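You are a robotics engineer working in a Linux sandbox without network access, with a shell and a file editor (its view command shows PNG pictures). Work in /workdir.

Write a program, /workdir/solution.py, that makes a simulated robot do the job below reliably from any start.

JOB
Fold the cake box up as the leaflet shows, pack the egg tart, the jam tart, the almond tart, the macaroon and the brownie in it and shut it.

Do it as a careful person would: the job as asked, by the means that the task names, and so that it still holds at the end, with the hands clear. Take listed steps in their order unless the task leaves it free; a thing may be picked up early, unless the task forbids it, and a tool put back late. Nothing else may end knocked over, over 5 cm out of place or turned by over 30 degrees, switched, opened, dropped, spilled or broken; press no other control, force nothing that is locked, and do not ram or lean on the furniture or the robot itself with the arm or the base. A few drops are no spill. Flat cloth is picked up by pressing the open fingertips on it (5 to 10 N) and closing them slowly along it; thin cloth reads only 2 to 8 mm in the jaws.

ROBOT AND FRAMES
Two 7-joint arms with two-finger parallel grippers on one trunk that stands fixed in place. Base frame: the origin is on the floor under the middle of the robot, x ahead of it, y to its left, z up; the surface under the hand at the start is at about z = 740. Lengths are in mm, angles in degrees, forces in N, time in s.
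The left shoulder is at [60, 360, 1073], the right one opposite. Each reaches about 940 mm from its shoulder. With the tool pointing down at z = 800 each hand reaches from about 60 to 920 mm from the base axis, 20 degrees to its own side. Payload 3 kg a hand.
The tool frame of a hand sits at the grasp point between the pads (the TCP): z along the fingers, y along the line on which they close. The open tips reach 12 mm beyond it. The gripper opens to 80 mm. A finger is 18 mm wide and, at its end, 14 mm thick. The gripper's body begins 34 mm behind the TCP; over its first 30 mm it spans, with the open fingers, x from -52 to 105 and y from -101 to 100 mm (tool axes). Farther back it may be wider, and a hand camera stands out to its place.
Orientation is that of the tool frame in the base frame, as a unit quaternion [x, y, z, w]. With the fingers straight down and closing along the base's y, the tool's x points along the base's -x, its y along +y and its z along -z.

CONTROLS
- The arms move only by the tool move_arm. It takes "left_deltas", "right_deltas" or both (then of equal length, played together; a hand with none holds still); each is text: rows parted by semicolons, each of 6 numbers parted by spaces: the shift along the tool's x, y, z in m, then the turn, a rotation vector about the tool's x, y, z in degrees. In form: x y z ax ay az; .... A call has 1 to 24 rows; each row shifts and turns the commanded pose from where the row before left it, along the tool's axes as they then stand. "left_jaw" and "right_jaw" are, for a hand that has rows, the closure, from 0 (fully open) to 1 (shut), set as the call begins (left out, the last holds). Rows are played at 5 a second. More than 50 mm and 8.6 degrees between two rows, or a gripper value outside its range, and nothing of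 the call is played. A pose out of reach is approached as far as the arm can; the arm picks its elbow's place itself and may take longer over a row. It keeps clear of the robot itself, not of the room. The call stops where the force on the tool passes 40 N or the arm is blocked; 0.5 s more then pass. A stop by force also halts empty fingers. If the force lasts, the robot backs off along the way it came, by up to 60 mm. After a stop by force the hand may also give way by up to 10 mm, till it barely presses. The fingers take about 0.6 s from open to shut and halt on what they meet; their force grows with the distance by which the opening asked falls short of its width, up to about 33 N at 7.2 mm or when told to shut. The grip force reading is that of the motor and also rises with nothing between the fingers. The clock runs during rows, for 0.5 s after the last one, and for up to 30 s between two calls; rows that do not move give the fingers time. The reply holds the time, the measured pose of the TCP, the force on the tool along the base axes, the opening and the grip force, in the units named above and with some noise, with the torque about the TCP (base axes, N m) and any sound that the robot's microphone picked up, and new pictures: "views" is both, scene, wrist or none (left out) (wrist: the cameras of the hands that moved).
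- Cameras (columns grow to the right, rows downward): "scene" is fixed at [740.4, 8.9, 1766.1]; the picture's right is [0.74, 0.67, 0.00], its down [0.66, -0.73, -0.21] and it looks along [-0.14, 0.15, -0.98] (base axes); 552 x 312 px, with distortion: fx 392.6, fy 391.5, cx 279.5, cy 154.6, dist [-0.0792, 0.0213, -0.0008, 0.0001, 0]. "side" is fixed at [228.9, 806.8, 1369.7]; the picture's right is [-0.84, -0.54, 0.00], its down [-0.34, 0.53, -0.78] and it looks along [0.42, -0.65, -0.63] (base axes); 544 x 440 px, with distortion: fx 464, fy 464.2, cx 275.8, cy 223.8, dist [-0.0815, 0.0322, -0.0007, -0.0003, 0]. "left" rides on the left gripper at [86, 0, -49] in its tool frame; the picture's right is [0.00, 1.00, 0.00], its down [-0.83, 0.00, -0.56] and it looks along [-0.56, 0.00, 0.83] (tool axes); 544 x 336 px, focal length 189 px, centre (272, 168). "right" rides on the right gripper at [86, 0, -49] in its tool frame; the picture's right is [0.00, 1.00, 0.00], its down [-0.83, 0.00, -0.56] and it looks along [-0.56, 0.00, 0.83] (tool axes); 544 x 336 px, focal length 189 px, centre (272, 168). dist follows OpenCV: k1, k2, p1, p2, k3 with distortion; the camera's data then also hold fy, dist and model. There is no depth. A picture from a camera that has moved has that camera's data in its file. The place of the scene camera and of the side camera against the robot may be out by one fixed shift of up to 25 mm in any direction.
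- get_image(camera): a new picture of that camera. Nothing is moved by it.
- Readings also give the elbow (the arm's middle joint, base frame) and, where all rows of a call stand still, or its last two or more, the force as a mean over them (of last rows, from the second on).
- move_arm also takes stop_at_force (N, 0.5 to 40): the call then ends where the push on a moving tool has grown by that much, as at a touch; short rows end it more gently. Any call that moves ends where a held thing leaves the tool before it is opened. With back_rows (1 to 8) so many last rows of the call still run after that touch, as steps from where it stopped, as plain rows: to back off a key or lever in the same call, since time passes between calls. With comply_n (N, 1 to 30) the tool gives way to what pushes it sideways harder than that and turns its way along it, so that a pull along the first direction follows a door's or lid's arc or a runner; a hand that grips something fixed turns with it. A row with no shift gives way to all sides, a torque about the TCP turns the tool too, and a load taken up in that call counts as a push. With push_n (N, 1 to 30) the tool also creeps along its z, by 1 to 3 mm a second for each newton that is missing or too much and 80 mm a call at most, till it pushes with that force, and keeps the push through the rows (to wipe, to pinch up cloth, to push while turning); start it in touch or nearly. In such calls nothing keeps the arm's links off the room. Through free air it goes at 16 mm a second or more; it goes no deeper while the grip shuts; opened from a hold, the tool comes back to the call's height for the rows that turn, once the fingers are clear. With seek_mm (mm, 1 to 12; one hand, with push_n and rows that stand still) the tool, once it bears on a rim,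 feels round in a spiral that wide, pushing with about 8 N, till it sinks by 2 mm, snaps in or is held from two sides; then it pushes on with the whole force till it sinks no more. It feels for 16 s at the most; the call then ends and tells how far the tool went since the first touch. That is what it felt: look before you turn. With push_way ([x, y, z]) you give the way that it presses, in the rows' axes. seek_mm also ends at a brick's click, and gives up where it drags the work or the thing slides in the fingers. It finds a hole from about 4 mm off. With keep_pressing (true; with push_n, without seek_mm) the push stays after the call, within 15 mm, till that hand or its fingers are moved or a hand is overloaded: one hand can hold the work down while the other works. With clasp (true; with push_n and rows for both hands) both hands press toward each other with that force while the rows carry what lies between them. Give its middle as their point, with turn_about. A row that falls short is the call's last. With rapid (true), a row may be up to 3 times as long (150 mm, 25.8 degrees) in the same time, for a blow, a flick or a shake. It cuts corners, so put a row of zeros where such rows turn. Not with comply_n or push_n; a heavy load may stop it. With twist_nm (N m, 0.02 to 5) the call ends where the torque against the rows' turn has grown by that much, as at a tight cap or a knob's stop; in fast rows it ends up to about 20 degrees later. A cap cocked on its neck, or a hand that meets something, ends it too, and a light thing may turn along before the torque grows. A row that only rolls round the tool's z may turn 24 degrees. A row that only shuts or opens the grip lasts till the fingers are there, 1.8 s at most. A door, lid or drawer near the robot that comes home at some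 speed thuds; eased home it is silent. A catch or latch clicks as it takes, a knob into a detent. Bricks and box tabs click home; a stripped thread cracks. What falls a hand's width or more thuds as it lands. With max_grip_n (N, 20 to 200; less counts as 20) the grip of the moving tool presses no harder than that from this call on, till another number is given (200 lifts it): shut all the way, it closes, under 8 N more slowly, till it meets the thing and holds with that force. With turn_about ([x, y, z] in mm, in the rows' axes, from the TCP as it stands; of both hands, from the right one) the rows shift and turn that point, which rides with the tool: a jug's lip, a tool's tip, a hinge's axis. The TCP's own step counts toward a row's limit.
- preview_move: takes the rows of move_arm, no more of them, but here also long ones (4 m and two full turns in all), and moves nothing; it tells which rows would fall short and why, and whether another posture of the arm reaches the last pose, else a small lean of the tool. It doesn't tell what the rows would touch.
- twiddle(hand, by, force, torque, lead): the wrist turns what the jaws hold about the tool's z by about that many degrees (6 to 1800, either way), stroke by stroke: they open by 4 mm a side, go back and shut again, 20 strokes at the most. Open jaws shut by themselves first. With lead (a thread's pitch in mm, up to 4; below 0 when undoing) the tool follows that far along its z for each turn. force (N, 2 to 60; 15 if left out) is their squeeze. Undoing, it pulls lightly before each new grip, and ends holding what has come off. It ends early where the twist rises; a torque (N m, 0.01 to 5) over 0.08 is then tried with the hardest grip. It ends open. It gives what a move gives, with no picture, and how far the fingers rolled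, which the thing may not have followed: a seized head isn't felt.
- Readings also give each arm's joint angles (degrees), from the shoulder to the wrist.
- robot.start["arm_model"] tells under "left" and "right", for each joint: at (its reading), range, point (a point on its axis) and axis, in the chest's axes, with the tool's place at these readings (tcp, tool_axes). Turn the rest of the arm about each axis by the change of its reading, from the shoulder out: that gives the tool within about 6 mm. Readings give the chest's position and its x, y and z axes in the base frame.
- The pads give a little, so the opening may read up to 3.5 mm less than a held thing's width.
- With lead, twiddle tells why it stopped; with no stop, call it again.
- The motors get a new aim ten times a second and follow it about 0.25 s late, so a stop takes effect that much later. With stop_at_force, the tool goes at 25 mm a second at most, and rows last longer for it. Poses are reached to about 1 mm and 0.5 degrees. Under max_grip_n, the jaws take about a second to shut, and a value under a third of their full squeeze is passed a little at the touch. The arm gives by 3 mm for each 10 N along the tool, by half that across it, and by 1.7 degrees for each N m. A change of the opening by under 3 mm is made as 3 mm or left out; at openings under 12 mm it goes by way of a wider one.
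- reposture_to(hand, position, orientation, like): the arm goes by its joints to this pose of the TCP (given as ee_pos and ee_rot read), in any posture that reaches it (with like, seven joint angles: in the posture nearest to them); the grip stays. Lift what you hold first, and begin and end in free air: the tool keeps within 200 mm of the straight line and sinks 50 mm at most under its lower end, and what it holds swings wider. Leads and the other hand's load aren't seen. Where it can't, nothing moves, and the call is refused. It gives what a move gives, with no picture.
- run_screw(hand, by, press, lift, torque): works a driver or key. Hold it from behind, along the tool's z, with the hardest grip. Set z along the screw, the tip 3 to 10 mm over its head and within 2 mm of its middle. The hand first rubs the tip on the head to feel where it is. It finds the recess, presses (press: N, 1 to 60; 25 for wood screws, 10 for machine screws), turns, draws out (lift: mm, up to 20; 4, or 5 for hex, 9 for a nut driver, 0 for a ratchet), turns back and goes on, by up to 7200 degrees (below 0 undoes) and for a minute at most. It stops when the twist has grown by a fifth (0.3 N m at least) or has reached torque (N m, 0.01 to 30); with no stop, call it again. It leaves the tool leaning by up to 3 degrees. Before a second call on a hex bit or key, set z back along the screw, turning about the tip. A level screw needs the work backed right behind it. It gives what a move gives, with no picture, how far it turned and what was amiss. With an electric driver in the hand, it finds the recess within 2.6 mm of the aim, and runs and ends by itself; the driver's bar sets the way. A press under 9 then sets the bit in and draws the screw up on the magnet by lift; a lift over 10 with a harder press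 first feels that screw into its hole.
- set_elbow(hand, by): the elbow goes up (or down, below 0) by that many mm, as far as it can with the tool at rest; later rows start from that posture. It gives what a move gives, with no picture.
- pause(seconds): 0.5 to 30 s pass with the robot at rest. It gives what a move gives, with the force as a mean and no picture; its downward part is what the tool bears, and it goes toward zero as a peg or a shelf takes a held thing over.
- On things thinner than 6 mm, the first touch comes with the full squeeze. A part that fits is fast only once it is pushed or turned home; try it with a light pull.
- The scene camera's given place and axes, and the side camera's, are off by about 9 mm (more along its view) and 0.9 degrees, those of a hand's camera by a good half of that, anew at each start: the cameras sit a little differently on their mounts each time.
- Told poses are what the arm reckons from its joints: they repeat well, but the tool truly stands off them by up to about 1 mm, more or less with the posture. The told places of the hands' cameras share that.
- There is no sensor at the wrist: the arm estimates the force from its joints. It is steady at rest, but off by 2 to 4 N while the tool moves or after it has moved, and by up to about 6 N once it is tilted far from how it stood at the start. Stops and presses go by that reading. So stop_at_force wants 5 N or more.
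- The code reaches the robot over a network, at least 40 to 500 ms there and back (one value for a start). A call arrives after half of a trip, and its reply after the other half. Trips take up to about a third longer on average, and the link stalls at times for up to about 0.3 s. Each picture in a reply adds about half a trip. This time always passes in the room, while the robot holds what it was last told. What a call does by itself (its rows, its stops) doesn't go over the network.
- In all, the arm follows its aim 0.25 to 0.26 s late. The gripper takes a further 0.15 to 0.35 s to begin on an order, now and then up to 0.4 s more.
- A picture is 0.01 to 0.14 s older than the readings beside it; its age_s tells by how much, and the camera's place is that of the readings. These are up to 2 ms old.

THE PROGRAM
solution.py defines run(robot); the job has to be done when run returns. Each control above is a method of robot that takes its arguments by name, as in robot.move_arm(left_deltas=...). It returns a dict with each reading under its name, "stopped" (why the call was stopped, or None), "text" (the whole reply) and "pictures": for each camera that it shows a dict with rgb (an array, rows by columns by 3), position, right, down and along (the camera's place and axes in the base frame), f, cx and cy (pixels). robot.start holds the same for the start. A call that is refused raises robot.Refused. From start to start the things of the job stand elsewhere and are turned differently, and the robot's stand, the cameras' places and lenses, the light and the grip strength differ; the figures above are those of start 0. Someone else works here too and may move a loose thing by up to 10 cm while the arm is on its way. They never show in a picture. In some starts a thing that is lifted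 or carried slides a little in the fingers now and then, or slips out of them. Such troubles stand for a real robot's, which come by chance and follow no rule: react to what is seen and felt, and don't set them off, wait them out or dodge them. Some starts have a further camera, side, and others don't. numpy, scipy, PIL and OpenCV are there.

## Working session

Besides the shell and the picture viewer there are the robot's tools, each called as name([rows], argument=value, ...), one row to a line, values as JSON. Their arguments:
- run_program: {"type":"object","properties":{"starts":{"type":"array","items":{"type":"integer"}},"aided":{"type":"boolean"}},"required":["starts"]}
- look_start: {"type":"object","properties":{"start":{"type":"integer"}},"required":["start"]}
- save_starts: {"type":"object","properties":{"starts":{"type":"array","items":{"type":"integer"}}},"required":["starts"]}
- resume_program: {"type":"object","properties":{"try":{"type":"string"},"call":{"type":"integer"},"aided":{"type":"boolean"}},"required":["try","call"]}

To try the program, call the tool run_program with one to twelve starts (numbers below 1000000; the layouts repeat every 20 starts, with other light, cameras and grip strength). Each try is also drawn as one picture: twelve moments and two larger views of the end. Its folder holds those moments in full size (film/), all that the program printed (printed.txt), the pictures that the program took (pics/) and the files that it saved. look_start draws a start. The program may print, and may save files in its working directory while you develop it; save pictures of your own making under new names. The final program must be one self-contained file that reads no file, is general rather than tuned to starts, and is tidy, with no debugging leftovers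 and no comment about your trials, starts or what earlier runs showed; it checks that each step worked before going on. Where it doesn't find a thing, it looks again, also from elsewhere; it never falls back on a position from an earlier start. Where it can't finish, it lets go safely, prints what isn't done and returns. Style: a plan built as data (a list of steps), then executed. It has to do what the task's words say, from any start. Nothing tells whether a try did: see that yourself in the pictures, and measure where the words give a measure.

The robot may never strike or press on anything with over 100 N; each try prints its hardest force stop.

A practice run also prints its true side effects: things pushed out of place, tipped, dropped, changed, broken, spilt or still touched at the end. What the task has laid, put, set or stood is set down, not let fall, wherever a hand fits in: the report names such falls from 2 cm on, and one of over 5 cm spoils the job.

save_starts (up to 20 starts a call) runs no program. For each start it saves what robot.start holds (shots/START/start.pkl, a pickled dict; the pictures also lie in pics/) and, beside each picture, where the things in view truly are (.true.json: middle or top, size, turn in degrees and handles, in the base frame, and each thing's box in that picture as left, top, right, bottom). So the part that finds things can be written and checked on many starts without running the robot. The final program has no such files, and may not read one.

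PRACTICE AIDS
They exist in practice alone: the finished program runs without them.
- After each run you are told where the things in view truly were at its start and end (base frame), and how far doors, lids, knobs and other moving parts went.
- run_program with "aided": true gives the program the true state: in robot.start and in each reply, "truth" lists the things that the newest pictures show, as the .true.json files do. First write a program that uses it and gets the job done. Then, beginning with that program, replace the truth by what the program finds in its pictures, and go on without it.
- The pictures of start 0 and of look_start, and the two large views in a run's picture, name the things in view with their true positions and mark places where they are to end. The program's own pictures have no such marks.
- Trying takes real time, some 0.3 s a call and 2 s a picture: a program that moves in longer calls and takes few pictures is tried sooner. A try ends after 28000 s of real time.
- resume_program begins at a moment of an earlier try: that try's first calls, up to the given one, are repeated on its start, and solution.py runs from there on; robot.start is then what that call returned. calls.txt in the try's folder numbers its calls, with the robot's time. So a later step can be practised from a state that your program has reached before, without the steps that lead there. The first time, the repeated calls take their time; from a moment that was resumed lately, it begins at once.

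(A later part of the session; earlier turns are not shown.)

```bash
cd /workdir && wc -l src/*.py dev/*.py && cat src/a_head.py src/b_model.py
```

```text
    51 src/a_head.py
   276 src/b_model.py
   124 src/c_scene.py
    98 src/d_arms.py
   106 src/e_poses.py
   690 src/f_job.py
    45 src/g_plan.py
    77 dev/base0.py
    21 dev/e1.py
    16 dev/e10.py
    21 dev/e11.py
    23 dev/e12.py
    13 dev/e13.py
     9 dev/e14.py
    20 dev/e15.py
    10 dev/e16.py
    15 dev/e17.py
    15 dev/e18.py
     3 dev/e19.py
    29 dev/e2.py
     4 dev/e20.py
     5 dev/e21.py
     3 dev/e22.py
     7 dev/e23.py
     7 dev/e24.py
    11 dev/e25.py
    10 dev/e26.py
    17 dev/e27.py
    16 dev/e28.py
    25 dev/e3.py
    24 dev/e4.py
    27 dev/e5.py
    27 dev/e6.py
    23 dev/e7.py
    24 dev/e8.py
    20 dev/e9.py
    21 dev/hhook_ok.py
    86 dev/hook.py
   249 dev/lib.py
     1 dev/w1.py
    24 dev/w2.py
     1 dev/w3.py
    10 dev/w4.py
     4 dev/w5.py
    14 dev/w6.py
  2322 total
"""Fold the cake box, pack the five pastries in it and shut it.

Lengths are in mm, angles in degrees, forces in N. The box frame lies on the table under the
middle of the base: x across the box (the left side is at -x), y toward the lid, z up.
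"""
from collections import namedtuple
from contextlib import suppress
from itertools import combinations, product

import cv2
import numpy as np
from scipy.spatial.transform import Rotation

X, Y, Z = np.eye(3)
TABLE = 740.0
Pose = namedtuple("Pose", "p R")


class Trouble(Exception):
    """A step did not work."""


# ---------------------------------------------------------------- geometry

def sin(angle):
    return np.sin(np.radians(angle))


def cos(angle):
    return np.cos(np.radians(angle))


def vec(*values):
    return np.array(values, float)


def unit(v):
    return v / np.maximum(np.linalg.norm(v, axis=-1, keepdims=True), 1e-9)


def heading(angle):
    return vec(cos(angle), sin(angle), 0)


def turn(axis, angle):
    return cv2.Rodrigues(np.radians(angle) * unit(axis))[0]


def wrap(angle, period=360):
    return (angle + period / 2) % period - period / 2


# ---------------------------------------------------------------- the box as hinged panels

HALF_CARD = 1.5


def mirrored(outline):
    flipped = [(-x, y) for x, y in outline]
    return flipped[1::-1] + flipped[:1:-1]


SIDE = [(86.5, 88.2), (86.5, -88.2), (134.5, -88.2), (134.5, 88.2)]
FRONT_EAR = [(132.5, -88.2), (90, -88.2), (90, -147.8), (122.5, -147.8), (132.5, -128)]
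BACK_EAR = [(90, 88.2), (132.5, 88.2), (132.5, 123.5), (122.5, 143.4), (90, 143.4)]
WING = [(82.1, 306), (82.1, 146), (90, 147.5), (99.3, 154), (106.3, 162), (114.6, 175),
        (122.1, 190.5), (122.1, 290)]

# name: (parent, convex outline on the flat blank, counter-clockwise, beginning with the hinge)
PANELS = {
    "base": (None, [(-86.5, -91.6), (86.5, -91.6), (86.5, 91.7), (-86.5, 91.7)]),
    "left side": ("base", mirrored(SIDE)),
    "right side": ("base", SIDE),
    "left front ear": ("left side", mirrored(FRONT_EAR)),
    "right front ear": ("right side", FRONT_EAR),
    "left back ear": ("left side", mirrored(BACK_EAR)),
    "right back ear": ("right side", BACK_EAR),
    "front wall": ("base", [(88, -91.6), (-88, -91.6), (-88, -139.5), (88, -139.5)]),
    "wall top": ("front wall", [(84, -139.5), (-84, -139.5), (-84, -146.3), (84, -146.3)]),
    "inner wall": ("wall top", [(83.6, -146.3), (-83.6, -146.3), (-80.8, -192.3), (80.8, -192.3)]),
    "back wall": ("base", [(-86.2, 91.7), (86.2, 91.7), (86.2, 139.7), (-86.2, 139.7)]),
    "lid": ("back wall", [(-82.1, 139.7), (82.1, 139.7), (82.1, 312), (-82.1, 312)]),
    "left lid wing": ("lid", mirrored(WING)),
    "right lid wing": ("lid", WING),
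    "lid flap": ("lid", [(-77.7, 312), (77.7, 312), (65.9, 352.1), (-65.9, 352.1)]),
}
HINGES = list(PANELS)[1:]


class Panel:
    """A panel's outline as half-planes and as a row of sample points."""

    def __init__(self, name):
        self.parent, outline = PANELS[name]
        corners = np.c_[np.array(outline, float), np.zeros(len(outline))]
        sides = np.roll(corners, -1, axis=0) - corners
        self.pivot, self.axis = corners[0], unit(sides[0])
        self.normals = unit(np.cross(sides, Z))
        self.offsets = np.sum(self.normals * corners, axis=1)
        counts = (np.linalg.norm(sides, axis=1) // 5).astype(int)
        index = np.repeat(np.arange(len(corners)), counts)
        share = np.concatenate([(np.arange(n) + 1) / (n + 1) for n in counts])
        self.points = corners[index] + share[:, None] * sides[index]
        self.outward = self.normals[index]
        self.cut = np.full(len(index), self.parent is not None) & (index > 0)
        for parent, other in PANELS.values():
            if parent == name:
                a, b = vec(*other[0], 0), vec(*other[1], 0)
                self.cut &= np.linalg.norm(np.cross(self.points - a, unit(b - a)), axis=1) > 0.5


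MODEL = {name: Panel(name) for name in PANELS}


def frame_of(state):
    return Pose(vec(state["x"], state["y"], state["z"]), turn(Z, state["yaw"]))


def panel_frames(state):
    """For each panel, the pose that takes points of the flat blank to the base frame."""
    frame = frame_of(state)
    frames = {"base": Pose(frame.p + HALF_CARD * Z, frame.R)}
    for name in HINGES:
        panel = MODEL[name]
        p, R = frames[panel.parent]
        fold = turn(panel.axis, state[name])
        frames[name] = Pose(p + R @ (panel.pivot - fold @ panel.pivot), R @ fold)
    return frames


def first_card(frames, eye, points, skip):
    """How far the sight line to each point runs before it meets card; the point lies at 1."""
    nearest = np.full(len(points), np.inf)
    for name, (p, R) in frames.items():
        if name != skip:
            start, way = (eye - p) @ R, (points - eye) @ R
            reach = -start[2] / np.where(np.abs(way[:, 2]) < 1e-9, 1e-9, way[:, 2])
            spot = start + reach[:, None] * way
            inside = np.all(spot @ MODEL[name].normals.T < MODEL[name].offsets + 1, axis=1)
            nearest = np.where(inside & (reach > 0), np.minimum(nearest, reach), nearest)
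    return nearest


# ---------------------------------------------------------------- pictures

MOUNT = {hand: [f"{hand} camera {i}" for i in range(6)] for hand in ("left", "right")}


def lookup(image, pixels):
    flat = pixels.reshape(-1, 2).astype(np.float32)
    padded = np.resize(flat, (len(flat) // 1000 + 1, 1000, 2))
    values = cv2.remap(image, padded, None, cv2.INTER_LINEAR, borderMode=cv2.BORDER_REPLICATE)
    values = values.reshape(-1, *image.shape[2:])[:len(flat)]
    return values.reshape(pixels.shape[:-1] + image.shape[2:])


class View:
    """A hand camera's picture. The state holds the correction of the camera's mount."""

    def __init__(self, hand, picture, tool, opening):
        self.hand, self.tool, self.opening = hand, tool, opening
        self.rgb = np.asarray(picture["rgb"], np.float32)
        self.pale = self.rgb @ np.float32([0, 0.25, 0.75]) + 12
        self.golden = np.maximum(self.rgb @ np.float32([0.7, 0.5, -0.9]), 0) + 25
        self.dark = 4000 / (self.rgb @ np.float32([0.6, 0.4, 0]) + 12)
        self.told = Pose(vec(*picture["position"]),
                         np.array([picture[k] for k in ("right", "down", "along")], float).T)
        self.focal, self.centre = picture["f"], vec(picture["cx"], picture["cy"]) - 0.5

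    def camera(self, state):
        mount = vec(*(state[key] for key in MOUNT[self.hand]))
        return Pose(self.told.p + self.told.R @ mount[:3],
                    self.told.R @ cv2.Rodrigues(np.radians(mount[3:]))[0])

    def project(self, state, points):
        p, R = self.camera(state)
        local = (points - p) @ R
        return local[..., :2] / np.maximum(local[..., 2:], 1) * self.focal + self.centre

    def shows(self, state, points):
        """Which points fall into the picture and are not behind the hand's own fingers."""
        u, v = np.moveaxis(self.project(state, points), -1, 0)
        rows, columns = self.pale.shape
        seen = (u > 5) & (u < columns - 6) & (v > 5) & (v < rows - 24)
        eye = (self.camera(state).p - self.tool.p) @ self.tool.R
        way = (points - self.tool.p) @ self.tool.R - eye
        for level in (-11, 11):
            reach = (level - eye[0]) / np.minimum(way[..., 0], -1e-6)
            aside = np.abs(eye[1] + reach * way[..., 1]) - self.opening / 2
            depth = eye[2] + reach * way[..., 2]
            seen &= ~((reach < 1) & (depth < 17) & (aside > -5) & (aside < 32))
        return seen


# A shape is a function of a state and a view. It gives the points at which an image of that view
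# should fall along the normals; locate tells where these points lie for another state.
Edges = namedtuple("Edges", "image locate pixels normals")


def edges_in(state, view, image, locate, along, across):
    points = locate(state)
    pixels = view.project(state, points)
    normals = unit(view.project(state, points + along) - pixels)[:, ::-1] * (1, -1)
    side = np.sum(normals * (view.project(state, points + across) - pixels), axis=1)
    return Edges(image, locate, pixels, normals * np.sign(side)[:, None])


def card(names, outline_only=False):
    """The shape of these panels: their outline against the table, and their brown cut edges."""
    def shape(state, view):
        frames, eye = panel_frames(state), view.camera(state).p
        flats, alongs, acrosses = {}, [], []
        for name in names:
            panel, (p, R) = MODEL[name], frames[name]
            face = np.repeat([1.0, -1.0], len(panel.points))[:, None]
            flat = np.tile(panel.points, (2, 1)) + face * HALF_CARD * Z
            points, outward = p + flat @ R.T, np.tile(panel.outward, (2, 1)) @ R.T
            along, sight = np.cross(R[:, 2], outward), unit(points - eye)
            facing = -np.sum(sight * face * R[:, 2], axis=1)
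            cut_in_view = np.tile(panel.cut, 2) & (np.sum(sight * outward, axis=1) < -0.35)
            across = unit(np.cross(along, sight))
            darker = np.where(cut_in_view[:, None], -face * R[:, 2], outward)
            across *= np.sign(np.sum(across * darker, axis=1))[:, None]
            probes = np.concatenate([points + k * across for k in (0, 2.5, 5, -3)])
            here, near, far, behind = first_card(frames, eye, probes, name).reshape(4, -1)
            keep = (facing > 0.12) & np.isinf(near) & np.isinf(far)
            if not outline_only:
                keep |= cut_in_view & ((facing > 0.08) | np.isfinite(behind))
            keep &= (here > 0.985) & view.shows(state, points)
            flats[name] = flat[keep]
            alongs.append(along[keep])
            acrosses.append(across[keep])

        def locate(trial):
            moved = panel_frames(trial)
            return np.vstack([moved[name].p + flats[name] @ moved[name].R.T for name in names])
        return edges_in(state, view, view.pale, locate, np.vstack(alongs), np.vstack(acrosses))
    return shape


def rigid_edges(state, view, image, points, outward):
    """The level edges of a rigid thing, given in its own frame."""
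    p, R = frame_of(state)
    keep = view.shows(state, p + points @ R.T)

    def locate(trial):
        return frame_of(trial).p + points[keep] @ frame_of(trial).R.T
    across = outward[keep] @ R.T
    return edges_in(state, view, image, locate, np.cross(Z, across), across)


def find_steps(edges, span):
    """Along each normal: the offset of the likeliest fall in the image, and its relative size."""
    offsets = np.arange(-span - 1.5, span + 1.51, 0.5)
    spots = edges.pixels[:, None] + offsets[None, :, None] * edges.normals[:, None]
    tangent = (edges.normals[:, ::-1] * (1, -1))[:, None]
    profile = sum(lookup(edges.image, spots + k * tangent) for k in np.linspace(-3.5, 3.5, 6))
    fall, level = profile[:, :-4] - profile[:, 4:], profile[:, :-4] + profile[:, 4:]
    offsets = offsets[2:-2]
    peak = (fall[:, 1:-1] >= fall[:, :-2]) & (fall[:, 1:-1] > fall[:, 2:])
    merit = (2 * fall / level)[:, 1:-1] * peak
    best = 1 + np.argmax(merit * np.exp(-0.5 * (offsets[1:-1] / span) ** 2), axis=1)
    rows = np.arange(len(spots))
    a, b, c = (fall[rows, best + k] for k in (-1, 0, 1))
    shift = np.clip(0.5 * (a - c) / np.minimum(a - 2 * b + c, -1e-6), -0.5, 0.5)
    return offsets[best] + 0.5 * shift, merit[rows, best - 1]


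def search_place(state, view, shape, span, yaw_span):
    """Shift and turn the thing in the state to where its edges best match the picture."""
    edges = shape(state, view)
    slope = np.dstack(np.gradient(cv2.GaussianBlur(np.log(edges.image), (0, 0), 3))[::-1])
    centre, best = frame_of(state).p, (-np.inf, 0, 0, 0)
    stride = 1 + len(edges.pixels) // 160
    points, normals = edges.locate(state)[::stride] - centre, edges.normals[::stride]
    grid = np.arange(-span, span + 1, 6.0)
    shifts = np.stack(np.meshgrid(grid, grid, [0.0]), axis=-1).reshape(-1, 1, 3)
    for yaw in np.arange(-yaw_span, yaw_span + 1, 2.5):
        moved = centre + points @ turn(Z, yaw).T + shifts
        turned = normals @ turn(Z, yaw)[:2, :2]
        fall = -np.sum(lookup(slope, view.project(state, moved)) * turned, axis=-1)
        merit = np.sum(np.clip(fall, -0.012, 0.035) * view.shows(state, moved), axis=1)
        best = max(best, (merit.max(), *shifts[merit.argmax(), 0, :2], yaw))
    for key, change in zip(("x", "y", "yaw"), best[1:]):
        state[key] += change


def search_values(state, views, shape, ranges, span=1.5):
    """Set these entries of the state to the values at which the shape best matches."""
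    def merit(values):
        trial, total = {**state, **dict(zip(ranges, values))}, 0
        for view in views:
            offset, size = find_steps(shape(trial, view), span)
            total += np.sum(np.minimum(size, 0.4) * np.exp(-(offset / span) ** 2) - 0.08)
        return total
    state.update(zip(ranges, max(product(*ranges.values()), key=merit)))


def fit(state, views, shape, free, spans=(8, 4, 2, 2)):
    """Refine the free entries of the state (name: expected error) on the shape's edges."""
    keys, spread = list(free), vec(*free.values())
    prior = vec(*(state[key] for key in keys))
    for span in spans:
        edges = [shape(state, view) for view in views]
        offset, size = np.hstack([find_steps(each, span) for each in edges])

        def misses(values):
            trial = {**state, **dict(zip(keys, values))}
            return np.hstack([np.sum((view.project(trial, e.locate(trial)) - e.pixels) * e.normals, 1)
                              for view, e in zip(views, edges)]) - offset

        values = vec(*(state[key] for key in keys))
        miss, trust = misses(values), np.clip((size - 0.04) / 0.12, 0, 1)
        jacobian = np.array([misses(values + d) - miss for d in 0.01 * np.eye(len(keys))]).T / 0.01
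        step = np.zeros(len(keys))
        for scale in span * vec(1, 0.6, 0.4, 0.3, 0.25, 0.25):
            weight = trust / (1 + ((miss + jacobian @ step) / scale) ** 2) ** 2
            step = -np.linalg.solve(jacobian.T * weight @ jacobian + np.diag(spread ** -2),
                                    jacobian.T * weight @ miss + (values - prior) / spread ** 2)
        state.update(zip(keys, values + step))


def agreement(state, views, shape, least=20):
    """The share of the shape's expected edge points that the pictures show."""
    offset, size = np.hstack([find_steps(shape(state, view), 2) for view in views])
    return np.sum((np.abs(offset) < 1.3) & (size > 0.06)) / max(len(size), least)
```

```bash
cd /workdir && cat src/d_arms.py src/e_poses.py src/g_plan.py
```

```text
# ---------------------------------------------------------------- the arms

TIP, FINGER, PAD = 12.2, 14.0, 17.8  # tips beyond the TCP, a finger's thickness, a pad's height
SIDE_OF = {"left": 1, "right": -1}
SHOULDER = {hand: vec(60, 360 * side, TABLE) for hand, side in SIDE_OF.items()}


def attitude(camera, toward=X, lean=0):
    """The tool pointing down with its camera to one side, the wrist leaning toward another."""
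    z = -(sin(lean) * toward + cos(lean) * Z)
    x = unit(camera - z * (camera @ z))
    return np.stack([x, np.cross(z, x), z], axis=1)


def tips_at(point, R):
    return Pose(point - TIP * R[:, 2], R)


def shifted(pose, by):
    return Pose(pose.p + by, pose.R)


def drawn_back(pose, distance):
    return shifted(pose, -distance * pose.R[:, 2])


def swung(pose, pivot, axis, angle):
    R = turn(axis, angle)
    return Pose(pivot + R @ (pose.p - pivot), R @ pose.R)


def swing_and_twist(hand, R):
    """The tool's lean as a rotation vector, and its turn within the range that the wrist has."""
    swing = unit(np.cross(-Z, R[:, 2])) * np.degrees(np.arccos(np.clip(-R[2, 2], -1, 1)))
    x = Rotation.from_rotvec(-swing, degrees=True).apply(R[:, 0])
    middle = -45 * SIDE_OF[hand]
    return np.r_[swing, middle + wrap(np.degrees(np.arctan2(-x[1], -x[0])) - middle)]


def between(hand, start, end, step, swivel):
    """Evenly spaced poses from start to end, at most step mm and swivel degrees apart."""
    a, b = swing_and_twist(hand, start.R), swing_and_twist(hand, end.R)
    count = max(np.linalg.norm(end.p - start.p) / step, np.linalg.norm(b - a) / swivel, 1)
    poses = []
    for share in np.linspace(0, 1, int(np.ceil(count - 1e-6)) + 1)[1:]:
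        angles = a + share * (b - a)
        R = Rotation.from_rotvec(angles[:3], degrees=True).as_matrix() @ turn(Z, angles[3])
        poses.append(Pose(start.p + share * (end.p - start.p), R @ attitude(-X)))
    return poses


def row(start, end):
    rotation = Rotation.from_matrix(start.R.T @ end.R).as_rotvec(degrees=True)
    return " ".join(f"{v:.6f}" for v in (*(start.R.T @ (end.p - start.p) / 1000), *rotation))


class Arms:
    """Moves the hands through poses in the base frame and keeps track of what they were told."""

    def __init__(self, robot):
        self.robot, self.reply, self.clicks = robot, robot.start, 0
        self.aim = {hand: self.measured(hand) for hand in SIDE_OF}

    def measured(self, hand):
        return Pose(vec(*self.reply[f"{hand}_ee_pos"]),
                    Rotation.from_quat(self.reply[f"{hand}_ee_rot"]).as_matrix())

    def opening(self, hand):
        return self.reply[f"{hand}_opening"]

    def push(self, hand):
        return self.reply[f"{hand}_contact_force"][2]

    def view(self, hand):
        picture = self.robot.get_image(camera=hand)["pictures"][hand]
        return View(hand, picture, self.measured(hand), self.opening(hand))

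    def move(self, hand, poses, opening=None, step=35, swivel=7):
        jaw = {} if opening is None else {f"{hand}_jaw": float(np.clip(1 - opening / 80, 0, 1))}
        interruptions = 0
        while poses:
            poses = [pose for start, end in zip([self.aim[hand], *poses], poses)
                     for pose in between(hand, start, end, step, swivel)]
            played, poses = poses[:24], poses[24:]
            rows = "; ".join(map(row, [self.aim[hand], *played], played))
            self.reply = self.robot.move_arm(**{f"{hand}_deltas": rows}, **jaw)
            self.clicks += self.reply["text"].partition("heard:")[2].count("click")
            stopped, short = self.reply["stopped"], "out of reach" in self.reply["text"]
            self.aim[hand] = self.measured(hand) if stopped or short else played[-1]
            if stopped and "held thing" in stopped and interruptions < 4:
                # Soft food sets this stop off too; a picture later tells whether it is still held.
                here, interruptions = self.aim[hand], interruptions + 1
                gaps = [np.linalg.norm(p - here.p) + 100 * np.linalg.norm(R - here.R) for p, R in played]
                poses = played[int(np.argmin(gaps)):] + poses
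            elif stopped or short:
                raise Trouble(f"the {hand} arm stopped: {stopped or 'out of reach'}")


# ---------------------------------------------------------------- hand poses in the box frame

# A flap is folded with the hand as a fork: the inner finger stands on the parent panel and pins it,
# the outer one hooks under the flap and drives it over as the jaws close and the wrist leans in.
# Card springs back by about two fifths, so each crease is bent past where it is to rest.
Fold = namedtuple("Fold", "hinge inward length camera stand leans")
SIDE_LEANS = ((20, -2), (25, -2), (35, 2), (45, 6), (58, 12), (70, 16), (80, 20), (90, 23), (100, 26),
              (110, 28), (130, 26), (150, 21), (160, 15))
WIDE_LEANS = ((30, -2), (45, 2), (60, 7), (75, 13), (90, 19), (105, 23), (115, 24), (130, 24),
              (150, 20), (160, 14.7), (170, 7.8), (178, 1.8))
FOLDS = {
    "left side": Fold(vec(-86.5, 0, 0), X, 48, Y, 41, SIDE_LEANS),
    "right side": Fold(vec(86.5, 55, 0), -X, 48, Y, 41, SIDE_LEANS),
    "left lid wing": Fold(vec(-82.1, 240, 0), X, 40, -Y, 50, WIDE_LEANS),
    "right lid wing": Fold(vec(82.1, 240, 0), -X, 40, -Y, 50, WIDE_LEANS),
    "lid flap": Fold(vec(20, 312, 0), -Y, 40, -X, 50, WIDE_LEANS),
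}
FRONT_HINGE, BACK_HINGE = vec(0, -91.6, HALF_CARD), vec(0, 91.7, HALF_CARD)
WALL, PINCH_HEIGHT, CLEAR_HEIGHT = 48.0, 41.0, 115.0


def fork_setting(fold, angle):
    """The lean and the opening at which the outer finger holds the flap at this angle."""
    lean = np.interp(angle, *zip(*fold.leans))
    heel, slope = FINGER * (lean > 0), angle - lean
    stand = fold.stand + heel
    rise = PAD * (slope < 90) + stand * sin(lean) + HALF_CARD * (cos(lean) + cos(slope))
    contact = min(fold.length, rise / sin(slope))
    return lean, stand * cos(lean) + contact * cos(slope) + HALF_CARD * (sin(slope) - sin(lean)) - heel


def fork(fold, lean, opening):
    """The inner finger standing on the parent panel."""
    heel = FINGER * (lean > 0)
    across = cos(lean) * fold.inward - sin(lean) * Z
    foot = fold.hinge + (fold.stand + heel) * fold.inward + 2 * HALF_CARD * Z
    return tips_at(foot - (opening / 2 + heel) * across, attitude(fold.camera, fold.inward, lean))


def hook(fold, corner, lean):
    """The open hand with the upper corner of its outer pad at this point."""
    R = attitude(fold.camera, fold.inward, lean)
    return tips_at(corner + 40 * (cos(lean) * fold.inward - sin(lean) * Z) + PAD * R[:, 2], R)


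def at_side(side, angle):
    """The shut left fingers on the outer face of a side wall that stands at this angle."""
    along, outward = vec(side * cos(angle), 0, sin(angle)), vec(side * sin(angle), 0, -cos(angle))
    contact = vec(86.5 * side, 25, HALF_CARD) + 39 * along + HALF_CARD * outward
    return tips_at(contact + vec(FINGER * side, 0, 9 * sin(22)), attitude(Y, Y, 22))


def at_ear(side, end, angle, gap=0):
    """Shut fingers on the outer face of an ear that stands at this angle."""
    along = vec(-side * sin(angle), end * cos(angle), 0)
    outward = vec(side * cos(angle), end * sin(angle), 0)
    offset = HALF_CARD + gap + np.abs(outward) @ (16, 9, 0)
    R = attitude(end * Y, end * Y, np.interp(angle, (0, 150), (10, 25)))
    return tips_at(vec(86.5 * side, 88.2 * end, 30) + 36 * along + offset * outward, R)


def under_panel(end, pivot, elevation, reach, lean):
    """Shut fingers, leaning out, on the outer face of a panel at the front (-1) or back (1)."""
    R = attitude(-end * Y, end * Y, lean)
    along = vec(0, end * cos(elevation), sin(elevation))
    outward = vec(0, end * sin(elevation), -cos(elevation))
    return tips_at(pivot + reach * along + (HALF_CARD + 9 * abs(outward @ R[:, 0])) * outward, R)


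def lid_hinge(wall):
    return BACK_HINGE + WALL * vec(0, cos(wall), sin(wall))


def lid_sweep(x, keys):
    """Poses on the lid's outer face; a key is the back wall's angle, the lid's elevation,
    the distance from the lid's hinge and the hand's lean."""
    def pose(wall, elevation, reach, lean):
        return under_panel(1, lid_hinge(wall) + x * X, elevation, reach, lean)
    poses = [pose(*keys[0])]
    for a, b in zip(keys, keys[1:]):
        count = 2 + int(np.linalg.norm(pose(*a).p - pose(*b).p) / 12)
        poses += [pose(*key) for key in np.linspace(a, b, count + 1)[1:]]
    return poses


def inside_lid(point, wall, elevation):
    """Where the middle of a fingertip is that rests on this point of the lid's inner face."""
    along, inward = vec(0, cos(elevation), sin(elevation)), vec(0, -sin(elevation), cos(elevation))
    return (lid_hinge(wall) + point[0] * X + (point[1] - BACK_HINGE[1] - WALL) * along
            + (HALF_CARD + 9 * sin(elevation)) * inward)


def astride_front(inner_y, z, opening):
    """The jaws astride the front wall, with the inner pad's lower edge at this place."""
    return tips_at(vec(0, inner_y - opening / 2, z), attitude(X))


def on_inner_wall(wall, elevation):
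    """The y and z of the inner pad as it bears on the inner wall's outer face."""
    def along(angle):
        return vec(0, -cos(angle), sin(angle))
    point = (FRONT_HINGE + WALL * along(wall) + 6.8 * along((wall + elevation) / 2 + 17)
             + 38 * along(elevation) + HALF_CARD * along(elevation - 90))
    return point[1] - FINGER * np.clip((180 - elevation) / 40, 0, 1), point[2]


# ---------------------------------------------------------------- the plan

Step = namedtuple("Step", "what action arguments")
PLAN = [
    Step("find the blank, the table's edge and the pastries", Job.survey, ()),
    Step("fold up the left side", Job.fold_left_side, ()),
    Step("fold up the right side", Job.fold_right_side, ()),
    Step("slide the blank back onto the table", Job.move_to_work, ()),
    *(Step(f"set the {side} upright", Job.set_side_upright, (side,))
      for side in ("left side", "right side")),
    *(Step(f"fold in the {ear}", Job.fold_ear, (ear,)) for ear in EARS),
    Step("fold up the front wall", Job.raise_front, ()),
    Step("lock the inner wall's tabs", Job.lock_front, ()),
    Step("fold up the back wall", Job.raise_back, ()),
    *(Step(f"fold the {flap}", Job.fold_lid_flap, (flap,))
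      for flap in ("lid flap", "left lid wing", "right lid wing")),
    Step("prop the lid on the left fingers", Job.prop_lid, ()),
    *(Step(f"pack the {name}", Job.pack, (name,)) for name in PASTRIES),
    Step("shut the lid", Job.shut, ()),
]
ATTEMPTS = 1


def carry_out(job, step):
    """Try a step a few times, letting go and looking afresh in between."""
    for attempt in range(ATTEMPTS):
        try:
            if attempt:
                job.look_afresh()
            step.action(job, *step.arguments)
            return True
        except (Trouble, job.arms.robot.Refused) as trouble:
            print(f"Could not {step.what}: {trouble}")
            job.let_go()
    return False


def run(robot):
    job = Job(robot)
    for number, step in enumerate(PLAN):
        if not carry_out(job, step):
            print("Not done:", "; ".join(each.what for each in PLAN[number:]))
            return
    print("The box is folded, packed and shut.")
```

```bash
cd /workdir && sed -n 1,360p src/f_job.py
```

```text
# ---------------------------------------------------------------- the job

PLACE = {"x": 8, "y": 8, "yaw": 3}
FRONT = ["front wall", "wall top", "inner wall"]
SPRUNG, LOCKED = (50.0, 53.0, 15.0), (89.0, 82.0, 98.0)  # how these three stand
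EARS = ["left front ear", "right front ear", "right back ear", "left back ear"]
LID = ["back wall", "lid", "left lid wing", "right lid wing", "lid flap"]
SPRING_BACK, FIRST_LIFT = 0.575, 138
# From the box's middle to the nearest pastry: for the flat blank, for a hand at its front, for the tray
BLANK_GAP, WORK_GAP, PACK_GAP = 275, 300, 170

# crease: (how far it is bent at first, how far at most, lowest, wanted and highest angle of rest)
Bend = namedtuple("Bend", "first most low wanted high")
BENDS = {
    **dict.fromkeys(["left side", "right side"], Bend(162, 168, 81, 85, 97)),
    **dict.fromkeys(["left front ear", "right front ear"], Bend(163, 182, 77, 83, 100)),
    **dict.fromkeys(["left back ear", "right back ear"], Bend(176, 186, 84, 88, 100)),
    **dict.fromkeys(["left lid wing", "right lid wing"], Bend(162, 176, 89, 94, 110)),
    "lid flap": Bend(120, 150, 60, 68, 85),
}


def carried_by(hinge):
    """The panels that turn with a hinge."""
    return [hinge] + [name for child in HINGES if MODEL[child].parent == hinge
                      for name in carried_by(child)]


class Job:
    def __init__(self, robot):
        self.arms = Arms(robot)
        self.box = dict.fromkeys(["x", "y", "yaw", *HINGES, *MOUNT["left"], *MOUNT["right"]], 0.0)
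        self.box["z"] = TABLE
        self.edge = self.board_side = None
        self.pastries = {}  # the foot point of each pastry that is not yet packed
        self.packed = {}
        self.bent = {}  # how far each crease was last bent
        self.pinching = set()
        self.lid_propped = False

    # ------------------------------------------------------------ moving in the box frame

    def go(self, hand, *poses, **manner):
        p, R = frame_of(self.box)
        self.arms.move(hand, [Pose(p + R @ pose.p, R @ pose.R) for pose in poses], **manner)

    def in_box_frame(self, pose):
        p, R = frame_of(self.box)
        return Pose(R.T @ (pose.p - p), R.T @ pose.R)

    def at(self, hand):
        return self.in_box_frame(self.arms.aim[hand])

    def travel(self, hand, pose, opening=None):
        """Go to the pose over the top of the tray."""
        here = self.at(hand)
        over = [shifted(each, (CLEAR_HEIGHT - each.p[2]) * Z) for each in (here, pose)
                if each.p[2] < CLEAR_HEIGHT]
        self.go(hand, *over, pose, opening=opening)

    def park(self, hand, distance=235):
        side = SIDE_OF[hand]
        place = Pose(vec(0, distance * side, 190), attitude(side * Y, side * Y, 15))
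        if np.linalg.norm(self.at(hand).p - place.p) > 25:
            self.travel(hand, place)

    def pressed(self, hand, pose, depth):
        """The pose that presses straight down, at about 2 N a mm, as the arm gives."""
        outward = unit((pose.p - self.in_box_frame(Pose(SHOULDER[hand], pose.R)).p) * (1, 1, 0))
        return shifted(pose, -depth * (Z + 0.25 * outward))

    def pinch(self, hand, side, y, lean=20):
        """Take hold of a side wall from above."""
        toward = SIDE_OF[hand] * Y
        grip = Pose(vec(side * 86.5, y, PINCH_HEIGHT), attitude(toward, toward, lean))
        self.travel(hand, drawn_back(grip, 45), opening=54)
        self.go(hand, grip, step=12)
        self.pinching.add(hand)
        self.go(hand, grip, grip, grip, grip, opening=0)

    def heave(self, hand, height):
        """Hold the pinched wall this far above the table; below 0, press it down."""
        here = self.at(hand)
        levels = [0, height] if height < 0 < here.p[2] - PINCH_HEIGHT - 3 else [height]
        self.go(hand, *(shifted(here, (PINCH_HEIGHT + z - here.p[2]) * Z) for z in levels), step=6)

    def slide(self, hand, x, y, yaw=0):
        """Slide the box by its pinched wall."""
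        self.heave(hand, 1)
        grip = self.at(hand)
        self.box.update(x=x, y=y, yaw=yaw)
        self.go(hand, grip, step=10, swivel=2)

    def unpinch(self, hand):
        self.pinching.discard(hand)
        self.go(hand, self.at(hand), opening=40)
        self.go(hand, drawn_back(self.at(hand), 60), step=20)

    def let_go(self):
        """Put down what is held and take both hands clear."""
        for hand in ("right", "left"):
            self.arms.aim[hand] = self.arms.measured(hand)
            for move in (self.release, self.park):
                with suppress(Trouble, self.arms.robot.Refused):
                    move(hand)
        self.lid_propped = False

    def release(self, hand):
        if hand in self.pinching:
            self.heave(hand, 0)
            self.unpinch(hand)
        elif self.at(hand).p[2] < CLEAR_HEIGHT:
            opening = self.arms.opening(hand)
            self.go(hand, self.at(hand), opening=min(opening + 20, 80) if opening > 10 else None)
            self.go(hand, drawn_back(self.at(hand), 70), step=12)

    # ------------------------------------------------------------ looking

    def picture(self, hand, x, y, z, camera=-X):
        self.travel(hand, Pose(vec(x, y, z), attitude(camera)))
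        view = self.arms.view(hand)
        self.arms.aim[hand] = self.arms.measured(hand)
        return view

    def look(self, y=0, hand="left", **moved):
        """Find the box again; each keyword is a range in which a hinge may now stand."""
        self.look_for(y, hand, {name.replace("_", " "): span for name, span in moved.items()})

    def look_for(self, y, hand, moved, unsure=()):
        loose = {name for hinge in moved for name in carried_by(hinge)}
        known = [name for name in PANELS if name not in unsure]
        steady = card([name for name in known if name not in loose])
        for offset in (vec(0, 0, 0), vec(-30, 20 * SIDE_OF[hand], 70), vec(40, 0, 110)):
            view = self.picture(hand, *(vec(-45, y, self.headroom(y)) + offset))
            for lost in (False, True):
                box = dict(self.box)
                if lost:
                    search_place(box, view, steady, 120, 30)
                fit(box, [view], steady, PLACE, (10, 6, 3, 2))
                for hinges in self.search_order(moved):
                    ranges = {h: np.arange(moved[h][0], moved[h][1] + 1, 3.0 * len(hinges))
                              for h in hinges}
                    search_values(box, [view], card(carried_by(hinges[0])), ranges, 1.5 * len(hinges))
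                bent = {hinge: 4 for hinge in HINGES if box[hinge] != 0 or hinge in moved}
                fit(box, [view], card(known), {**PLACE, **bent}, (5, 3, 2, 2))
                if agreement(box, [view], card(known), least=100) > 0.6:
                    self.box = box
                    return view
        raise Trouble("the box is not to be made out")

    @staticmethod
    def search_order(moved):
        """The moved hinges in groups: the back wall and the lid are searched together."""
        pair = ("back wall", "lid") if {"back wall", "lid"} <= set(moved) else ()
        return [pair] * bool(pair) + [(hinge,) for hinge in moved if hinge not in pair]

    def headroom(self, y):
        """A height for the looking hand that is clear of the lid."""
        frames = panel_frames(self.box)
        points = np.vstack([frames[name].p + MODEL[name].points @ frames[name].R.T for name in LID])
        points = (points - frame_of(self.box).p) @ frame_of(self.box).R
        return max(165, np.max(points[np.abs(points[:, 1] - y) < 150, 2], initial=0) + 50)

    def find_blank(self):
        """Find the flat blank under the left hand, or else from further places."""
        blank = card(PANELS, outline_only=True)
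        for place in (None, vec(480, 230, 1090), vec(600, 100, 1090), vec(450, 60, 1090)):
            if place is not None:
                self.arms.move("left", [Pose(place, attitude(-X))])
            view = self.arms.view("left")
            box = {**self.box, "x": view.tool.p[0] + 60, "y": view.tool.p[1] - 60, "yaw": 0.0}
            search_place(box, view, card(PANELS), 240, 40)
            fit(box, [view], blank, {**PLACE, **mount_errors("left")}, (12, 8, 4, 2))
            if agreement(box, [view], blank, least=100) > 0.6:
                self.box.update({key: box[key] for key in PLACE})
                return
        raise Trouble("the blank is not to be seen")

    def survey(self):
        """Calibrate both hand cameras on the blank; find the table's edge and the pastries."""
        self.find_blank()
        self.park("right")
        left = [self.picture("left", *place) for place in
                ((-40, 150, 230, Y), (-60, 80, 230, -X), (-40, 30, 230, -Y))]
        self.park("left")
        right = [self.picture("right", *place) for place in ((-70, -170, 210, -Y), (-80, -160, 190, -X))]
        blank = card(PANELS, outline_only=True)
        fit(self.box, left + right, blank, {**PLACE, **mount_errors("left"), **mount_errors("right")},
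            (16, 12, 8, 4, 2, 2))
        if min(agreement(self.box, views, blank) for views in (left, right)) < 0.65:
            raise Trouble("the pictures of the blank do not agree")
        self.edge = find_table_edge(self.box, left[::2])
        self.find_board()
        self.park("right")

    def find_board(self):
        for x, y, z in ((-130, -260, 270), (-220, -260, 300), (-30, -260, 270), (-130, -380, 300)):
            place = vec(self.box["x"] + x, self.box["y"] + y, TABLE + z)
            self.travel("right", self.in_box_frame(Pose(place, attitude(-X))))
            around = vec(place[0] + 90, place[1], BOARD)
            found = find_pastries(self.box, self.arms.view("right"), PASTRIES, around, 240)
            if len(found) > len(self.pastries):
                self.pastries = {name: frame_of(pastry).p for name, pastry in found.items()}
            if len(found) == len(PASTRIES):
                break
        if len(self.pastries) < 3:
            raise Trouble("the pastries are not to be seen")
        middle = np.mean(list(self.pastries.values()), axis=0)
        self.pastries = {name: self.pastries.get(name, middle) for name in PASTRIES}
        self.board_side = max(foot[1] for foot in self.pastries.values())

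    # ------------------------------------------------------------ creases

    def next_bend(self, name):
        """How far to bend this crease now, or None if it rests where it should."""
        bend, rest = BENDS[name], self.box[name]
        if rest > bend.high:
            raise Trouble(f"the {name} stands at {rest:.0f} degrees")
        if rest >= bend.low:
            return None
        if rest < 0.65 * bend.wanted or name not in self.bent:
            return bend.first
        return min(self.bent[name] + (bend.wanted - rest) / SPRING_BACK, bend.most)

    def stand_fork(self, hand, fold, lean, opening, depth):
        lever = (opening / 2 + FINGER * (lean > 0)) * cos(lean) - TIP * sin(lean)
        return self.pressed(hand, fork(fold, lean + 0.0032 * depth * lever, opening), depth)

    def drive_over(self, hand, fold, start, top):
        """With the fork standing and wide open, bend the flap to the top angle and let it back."""
        lean_now, opening = fork_setting(fold, start)[0], 80
        for angle in (*np.arange(start, top), top):
            lean, wanted = fork_setting(fold, angle)
            if opening - wanted >= 3.3 or abs(lean - lean_now) > 3 or angle == top:
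                lean_now, opening = lean, wanted if opening - wanted >= 3.1 else opening
                self.go(hand, self.stand_fork(hand, fold, lean, opening, 8.5),
                        opening=opening, step=8, swivel=4)
        self.go(hand, self.stand_fork(hand, fold, lean_now, opening, 4), step=3)
        for angle in np.linspace(top, SPRING_BACK * top - 14, 5)[1:]:
            lean, opening = fork_setting(fold, angle)
            self.go(hand, self.stand_fork(hand, fold, lean, opening, 4), opening=opening, step=12)
        self.go(hand, *(shifted(self.at(hand), z * Z) for z in (4, 8, 14, 30, 55, 80)))

    def lift_hooked(self, hand, fold, top):
        """The outer finger is under the flap's edge: stand the fork up and bend the flap."""
        self.go(hand, hook(fold, fold.hinge - (fold.length - 8.5) * fold.inward + 23 * Z, -10),
                step=3, swivel=3)
        self.go(hand, self.stand_fork(hand, fold, -2, 80, 8), step=2, swivel=2)
        self.drive_over(hand, fold, fold.leans[0][0] + 3, top)

    def bend_further(self, name, top):
        """Come down astride a flap that already stands, and bend it further."""
        fold = FOLDS[name]
        start = max(self.box[name] - 12, 45)
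        lean = fork_setting(fold, start)[0]
        self.travel("left", shifted(fork(fold, lean, 80), 55 * Z - 6 * fold.inward), opening=80)
        self.go("left", shifted(fork(fold, lean, 80), 8 * Z - 6 * fold.inward), step=15)
        self.go("left", self.stand_fork("left", fold, lean, 80, 10), step=3)
        self.drive_over("left", fold, start, top)

    def settle(self, name, bend):
        """Call bend with a growing top angle until the crease rests where it should."""
        for _ in range(3):
            top = self.next_bend(name)
            if top is None or top == self.bent.get(name) == BENDS[name].most:
                break
            bend(top)
            self.bent[name] = top
        if self.next_bend(name) and self.box[name] < BENDS[name].low - 5:
            raise Trouble(f"the {name} springs back to {self.box[name]:.0f} degrees")

    # ------------------------------------------------------------ the sides

    def place(self, gap):
        """The x, y and yaw of the box this far from the pastries, within reach of both arms."""
        y = max(self.board_side + gap, 110)
        x = np.clip(640 - 0.4 * y, self.edge + 100, self.edge + 170)
        stretch = np.linalg.norm((vec(x, y, TABLE) - SHOULDER["right"]))
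        return x, y, -np.clip((stretch - 750) / 4, 0, 24)

    def drag_to_edge(self):
        """Drag the blank by the fingertips until the left side juts out over the table's edge."""
        for _ in range(5):
            dx = self.edge + 14 + 86.5 * cos(self.box["yaw"]) - self.box["x"]
            dy = self.place(BLANK_GAP)[1] - self.box["y"]
            if -5 < dx < 4 and abs(dy) < 15:
                return
            way = np.array([(np.clip(dx, -abs(dy), 0), dy, 0), (dx, dy, 0)]) @ frame_of(self.box).R / 0.94
            press = tips_at(vec(0, 65, 3), attitude(Y))
            self.travel("left", shifted(press, 10 * Z), opening=0)
            self.go("left", shifted(press, -5 * Z), step=3)
            self.go("left", *(shifted(press, each - 5 * Z) for each in way), step=10)
            self.go("left", shifted(self.at("left"), 20 * Z), step=7)
            self.box.update(x=self.box["x"] + dx, y=self.box["y"] + dy)
            self.look(60)
        raise Trouble("the blank does not follow the fingers")

    def fold_left_side(self):
        name = "left side"
        if self.box[name] > 50:
            return
        self.drag_to_edge()
        near = np.linalg.norm(frame_of(self.box).p - SHOULDER["left"]) < 440
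        hand, other = ("right", "left") if near else ("left", "right")
        fold = FOLDS[name]
        if near:
            fold = fold._replace(hinge=fold.hinge - 55 * Y, camera=-Y)
        rim = fold.hinge - fold.length * fold.inward - 5.5 * Z
        self.park(other)
        self.travel(hand, shifted(hook(fold, rim - 9 * X, -20), 30 * Z), opening=80)
        self.go(hand, hook(fold, rim - 9 * X, -20), hook(fold, rim + 7 * X, -20), step=7)
        self.go(hand, self.stand_fork(hand, fold, -19, 80, 10), step=2.5)
        self.go(hand, self.stand_fork(hand, fold, -2, 80, 10), step=2.5, swivel=2)
        self.drive_over(hand, fold, 23, FIRST_LIFT)
        self.park("right")
        self.look(left_side=(0, 110))
        if self.box[name] < 55:
            raise Trouble("the left side is not up")

    def fold_right_side(self):
        """Tip the blank over the table's edge, so that a finger gets under the far side."""
        name, overhang = "right side", 40
        if self.box[name] > 50:
            return
        self.park("left")
        self.pinch("right", -1, -20)
        self.slide("right", self.edge + 86.5 - overhang, self.place(BLANK_GAP)[1])
        self.box["left side"] = 90.0
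        self.look(230)
        fold, grip = FOLDS[name], self.at("right")
        pivot = vec(self.edge - self.box["x"], 0, 0)
        rim = Pose(fold.hinge + (fold.length - 6) * X, grip.R)
        lever = rim.p[0] + 6 - pivot[0]
        high, low = np.degrees(46 / lever), np.degrees(28 / lever)
        under = hook(fold, swung(rim, pivot, -Y, low).p, -28)
        self.travel("left", shifted(under, 25 * X + 70 * Z), opening=80)
        self.go("right", swung(shifted(grip, -Z), pivot, -Y, high), step=3, swivel=3)
        self.go("left", shifted(under, 25 * X), step=15)
        self.go("left", under, step=6)
        self.go("right", swung(shifted(grip, -Z), pivot, -Y, low - 1), step=3, swivel=3)
        self.unpinch("right")
        self.park("right")
        self.lift_hooked("left", fold, FIRST_LIFT)
        self.look(left_side=(60, 110), right_side=(0, 110))
        if self.box[name] < 55:
            raise Trouble("the right side is not up")

    def move_to_work(self):
        place = self.place(WORK_GAP)
        self.park("left")
        self.pinch("right", -1, -20)
        self.slide("right", *place)
        self.unpinch("right")
        self.park("right")
        self.look()
        if np.linalg.norm(frame_of(self.box).p[:2] - place[:2]) > 15:
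            raise Trouble("the blank did not come along")

    def set_side_upright(self, name):
```

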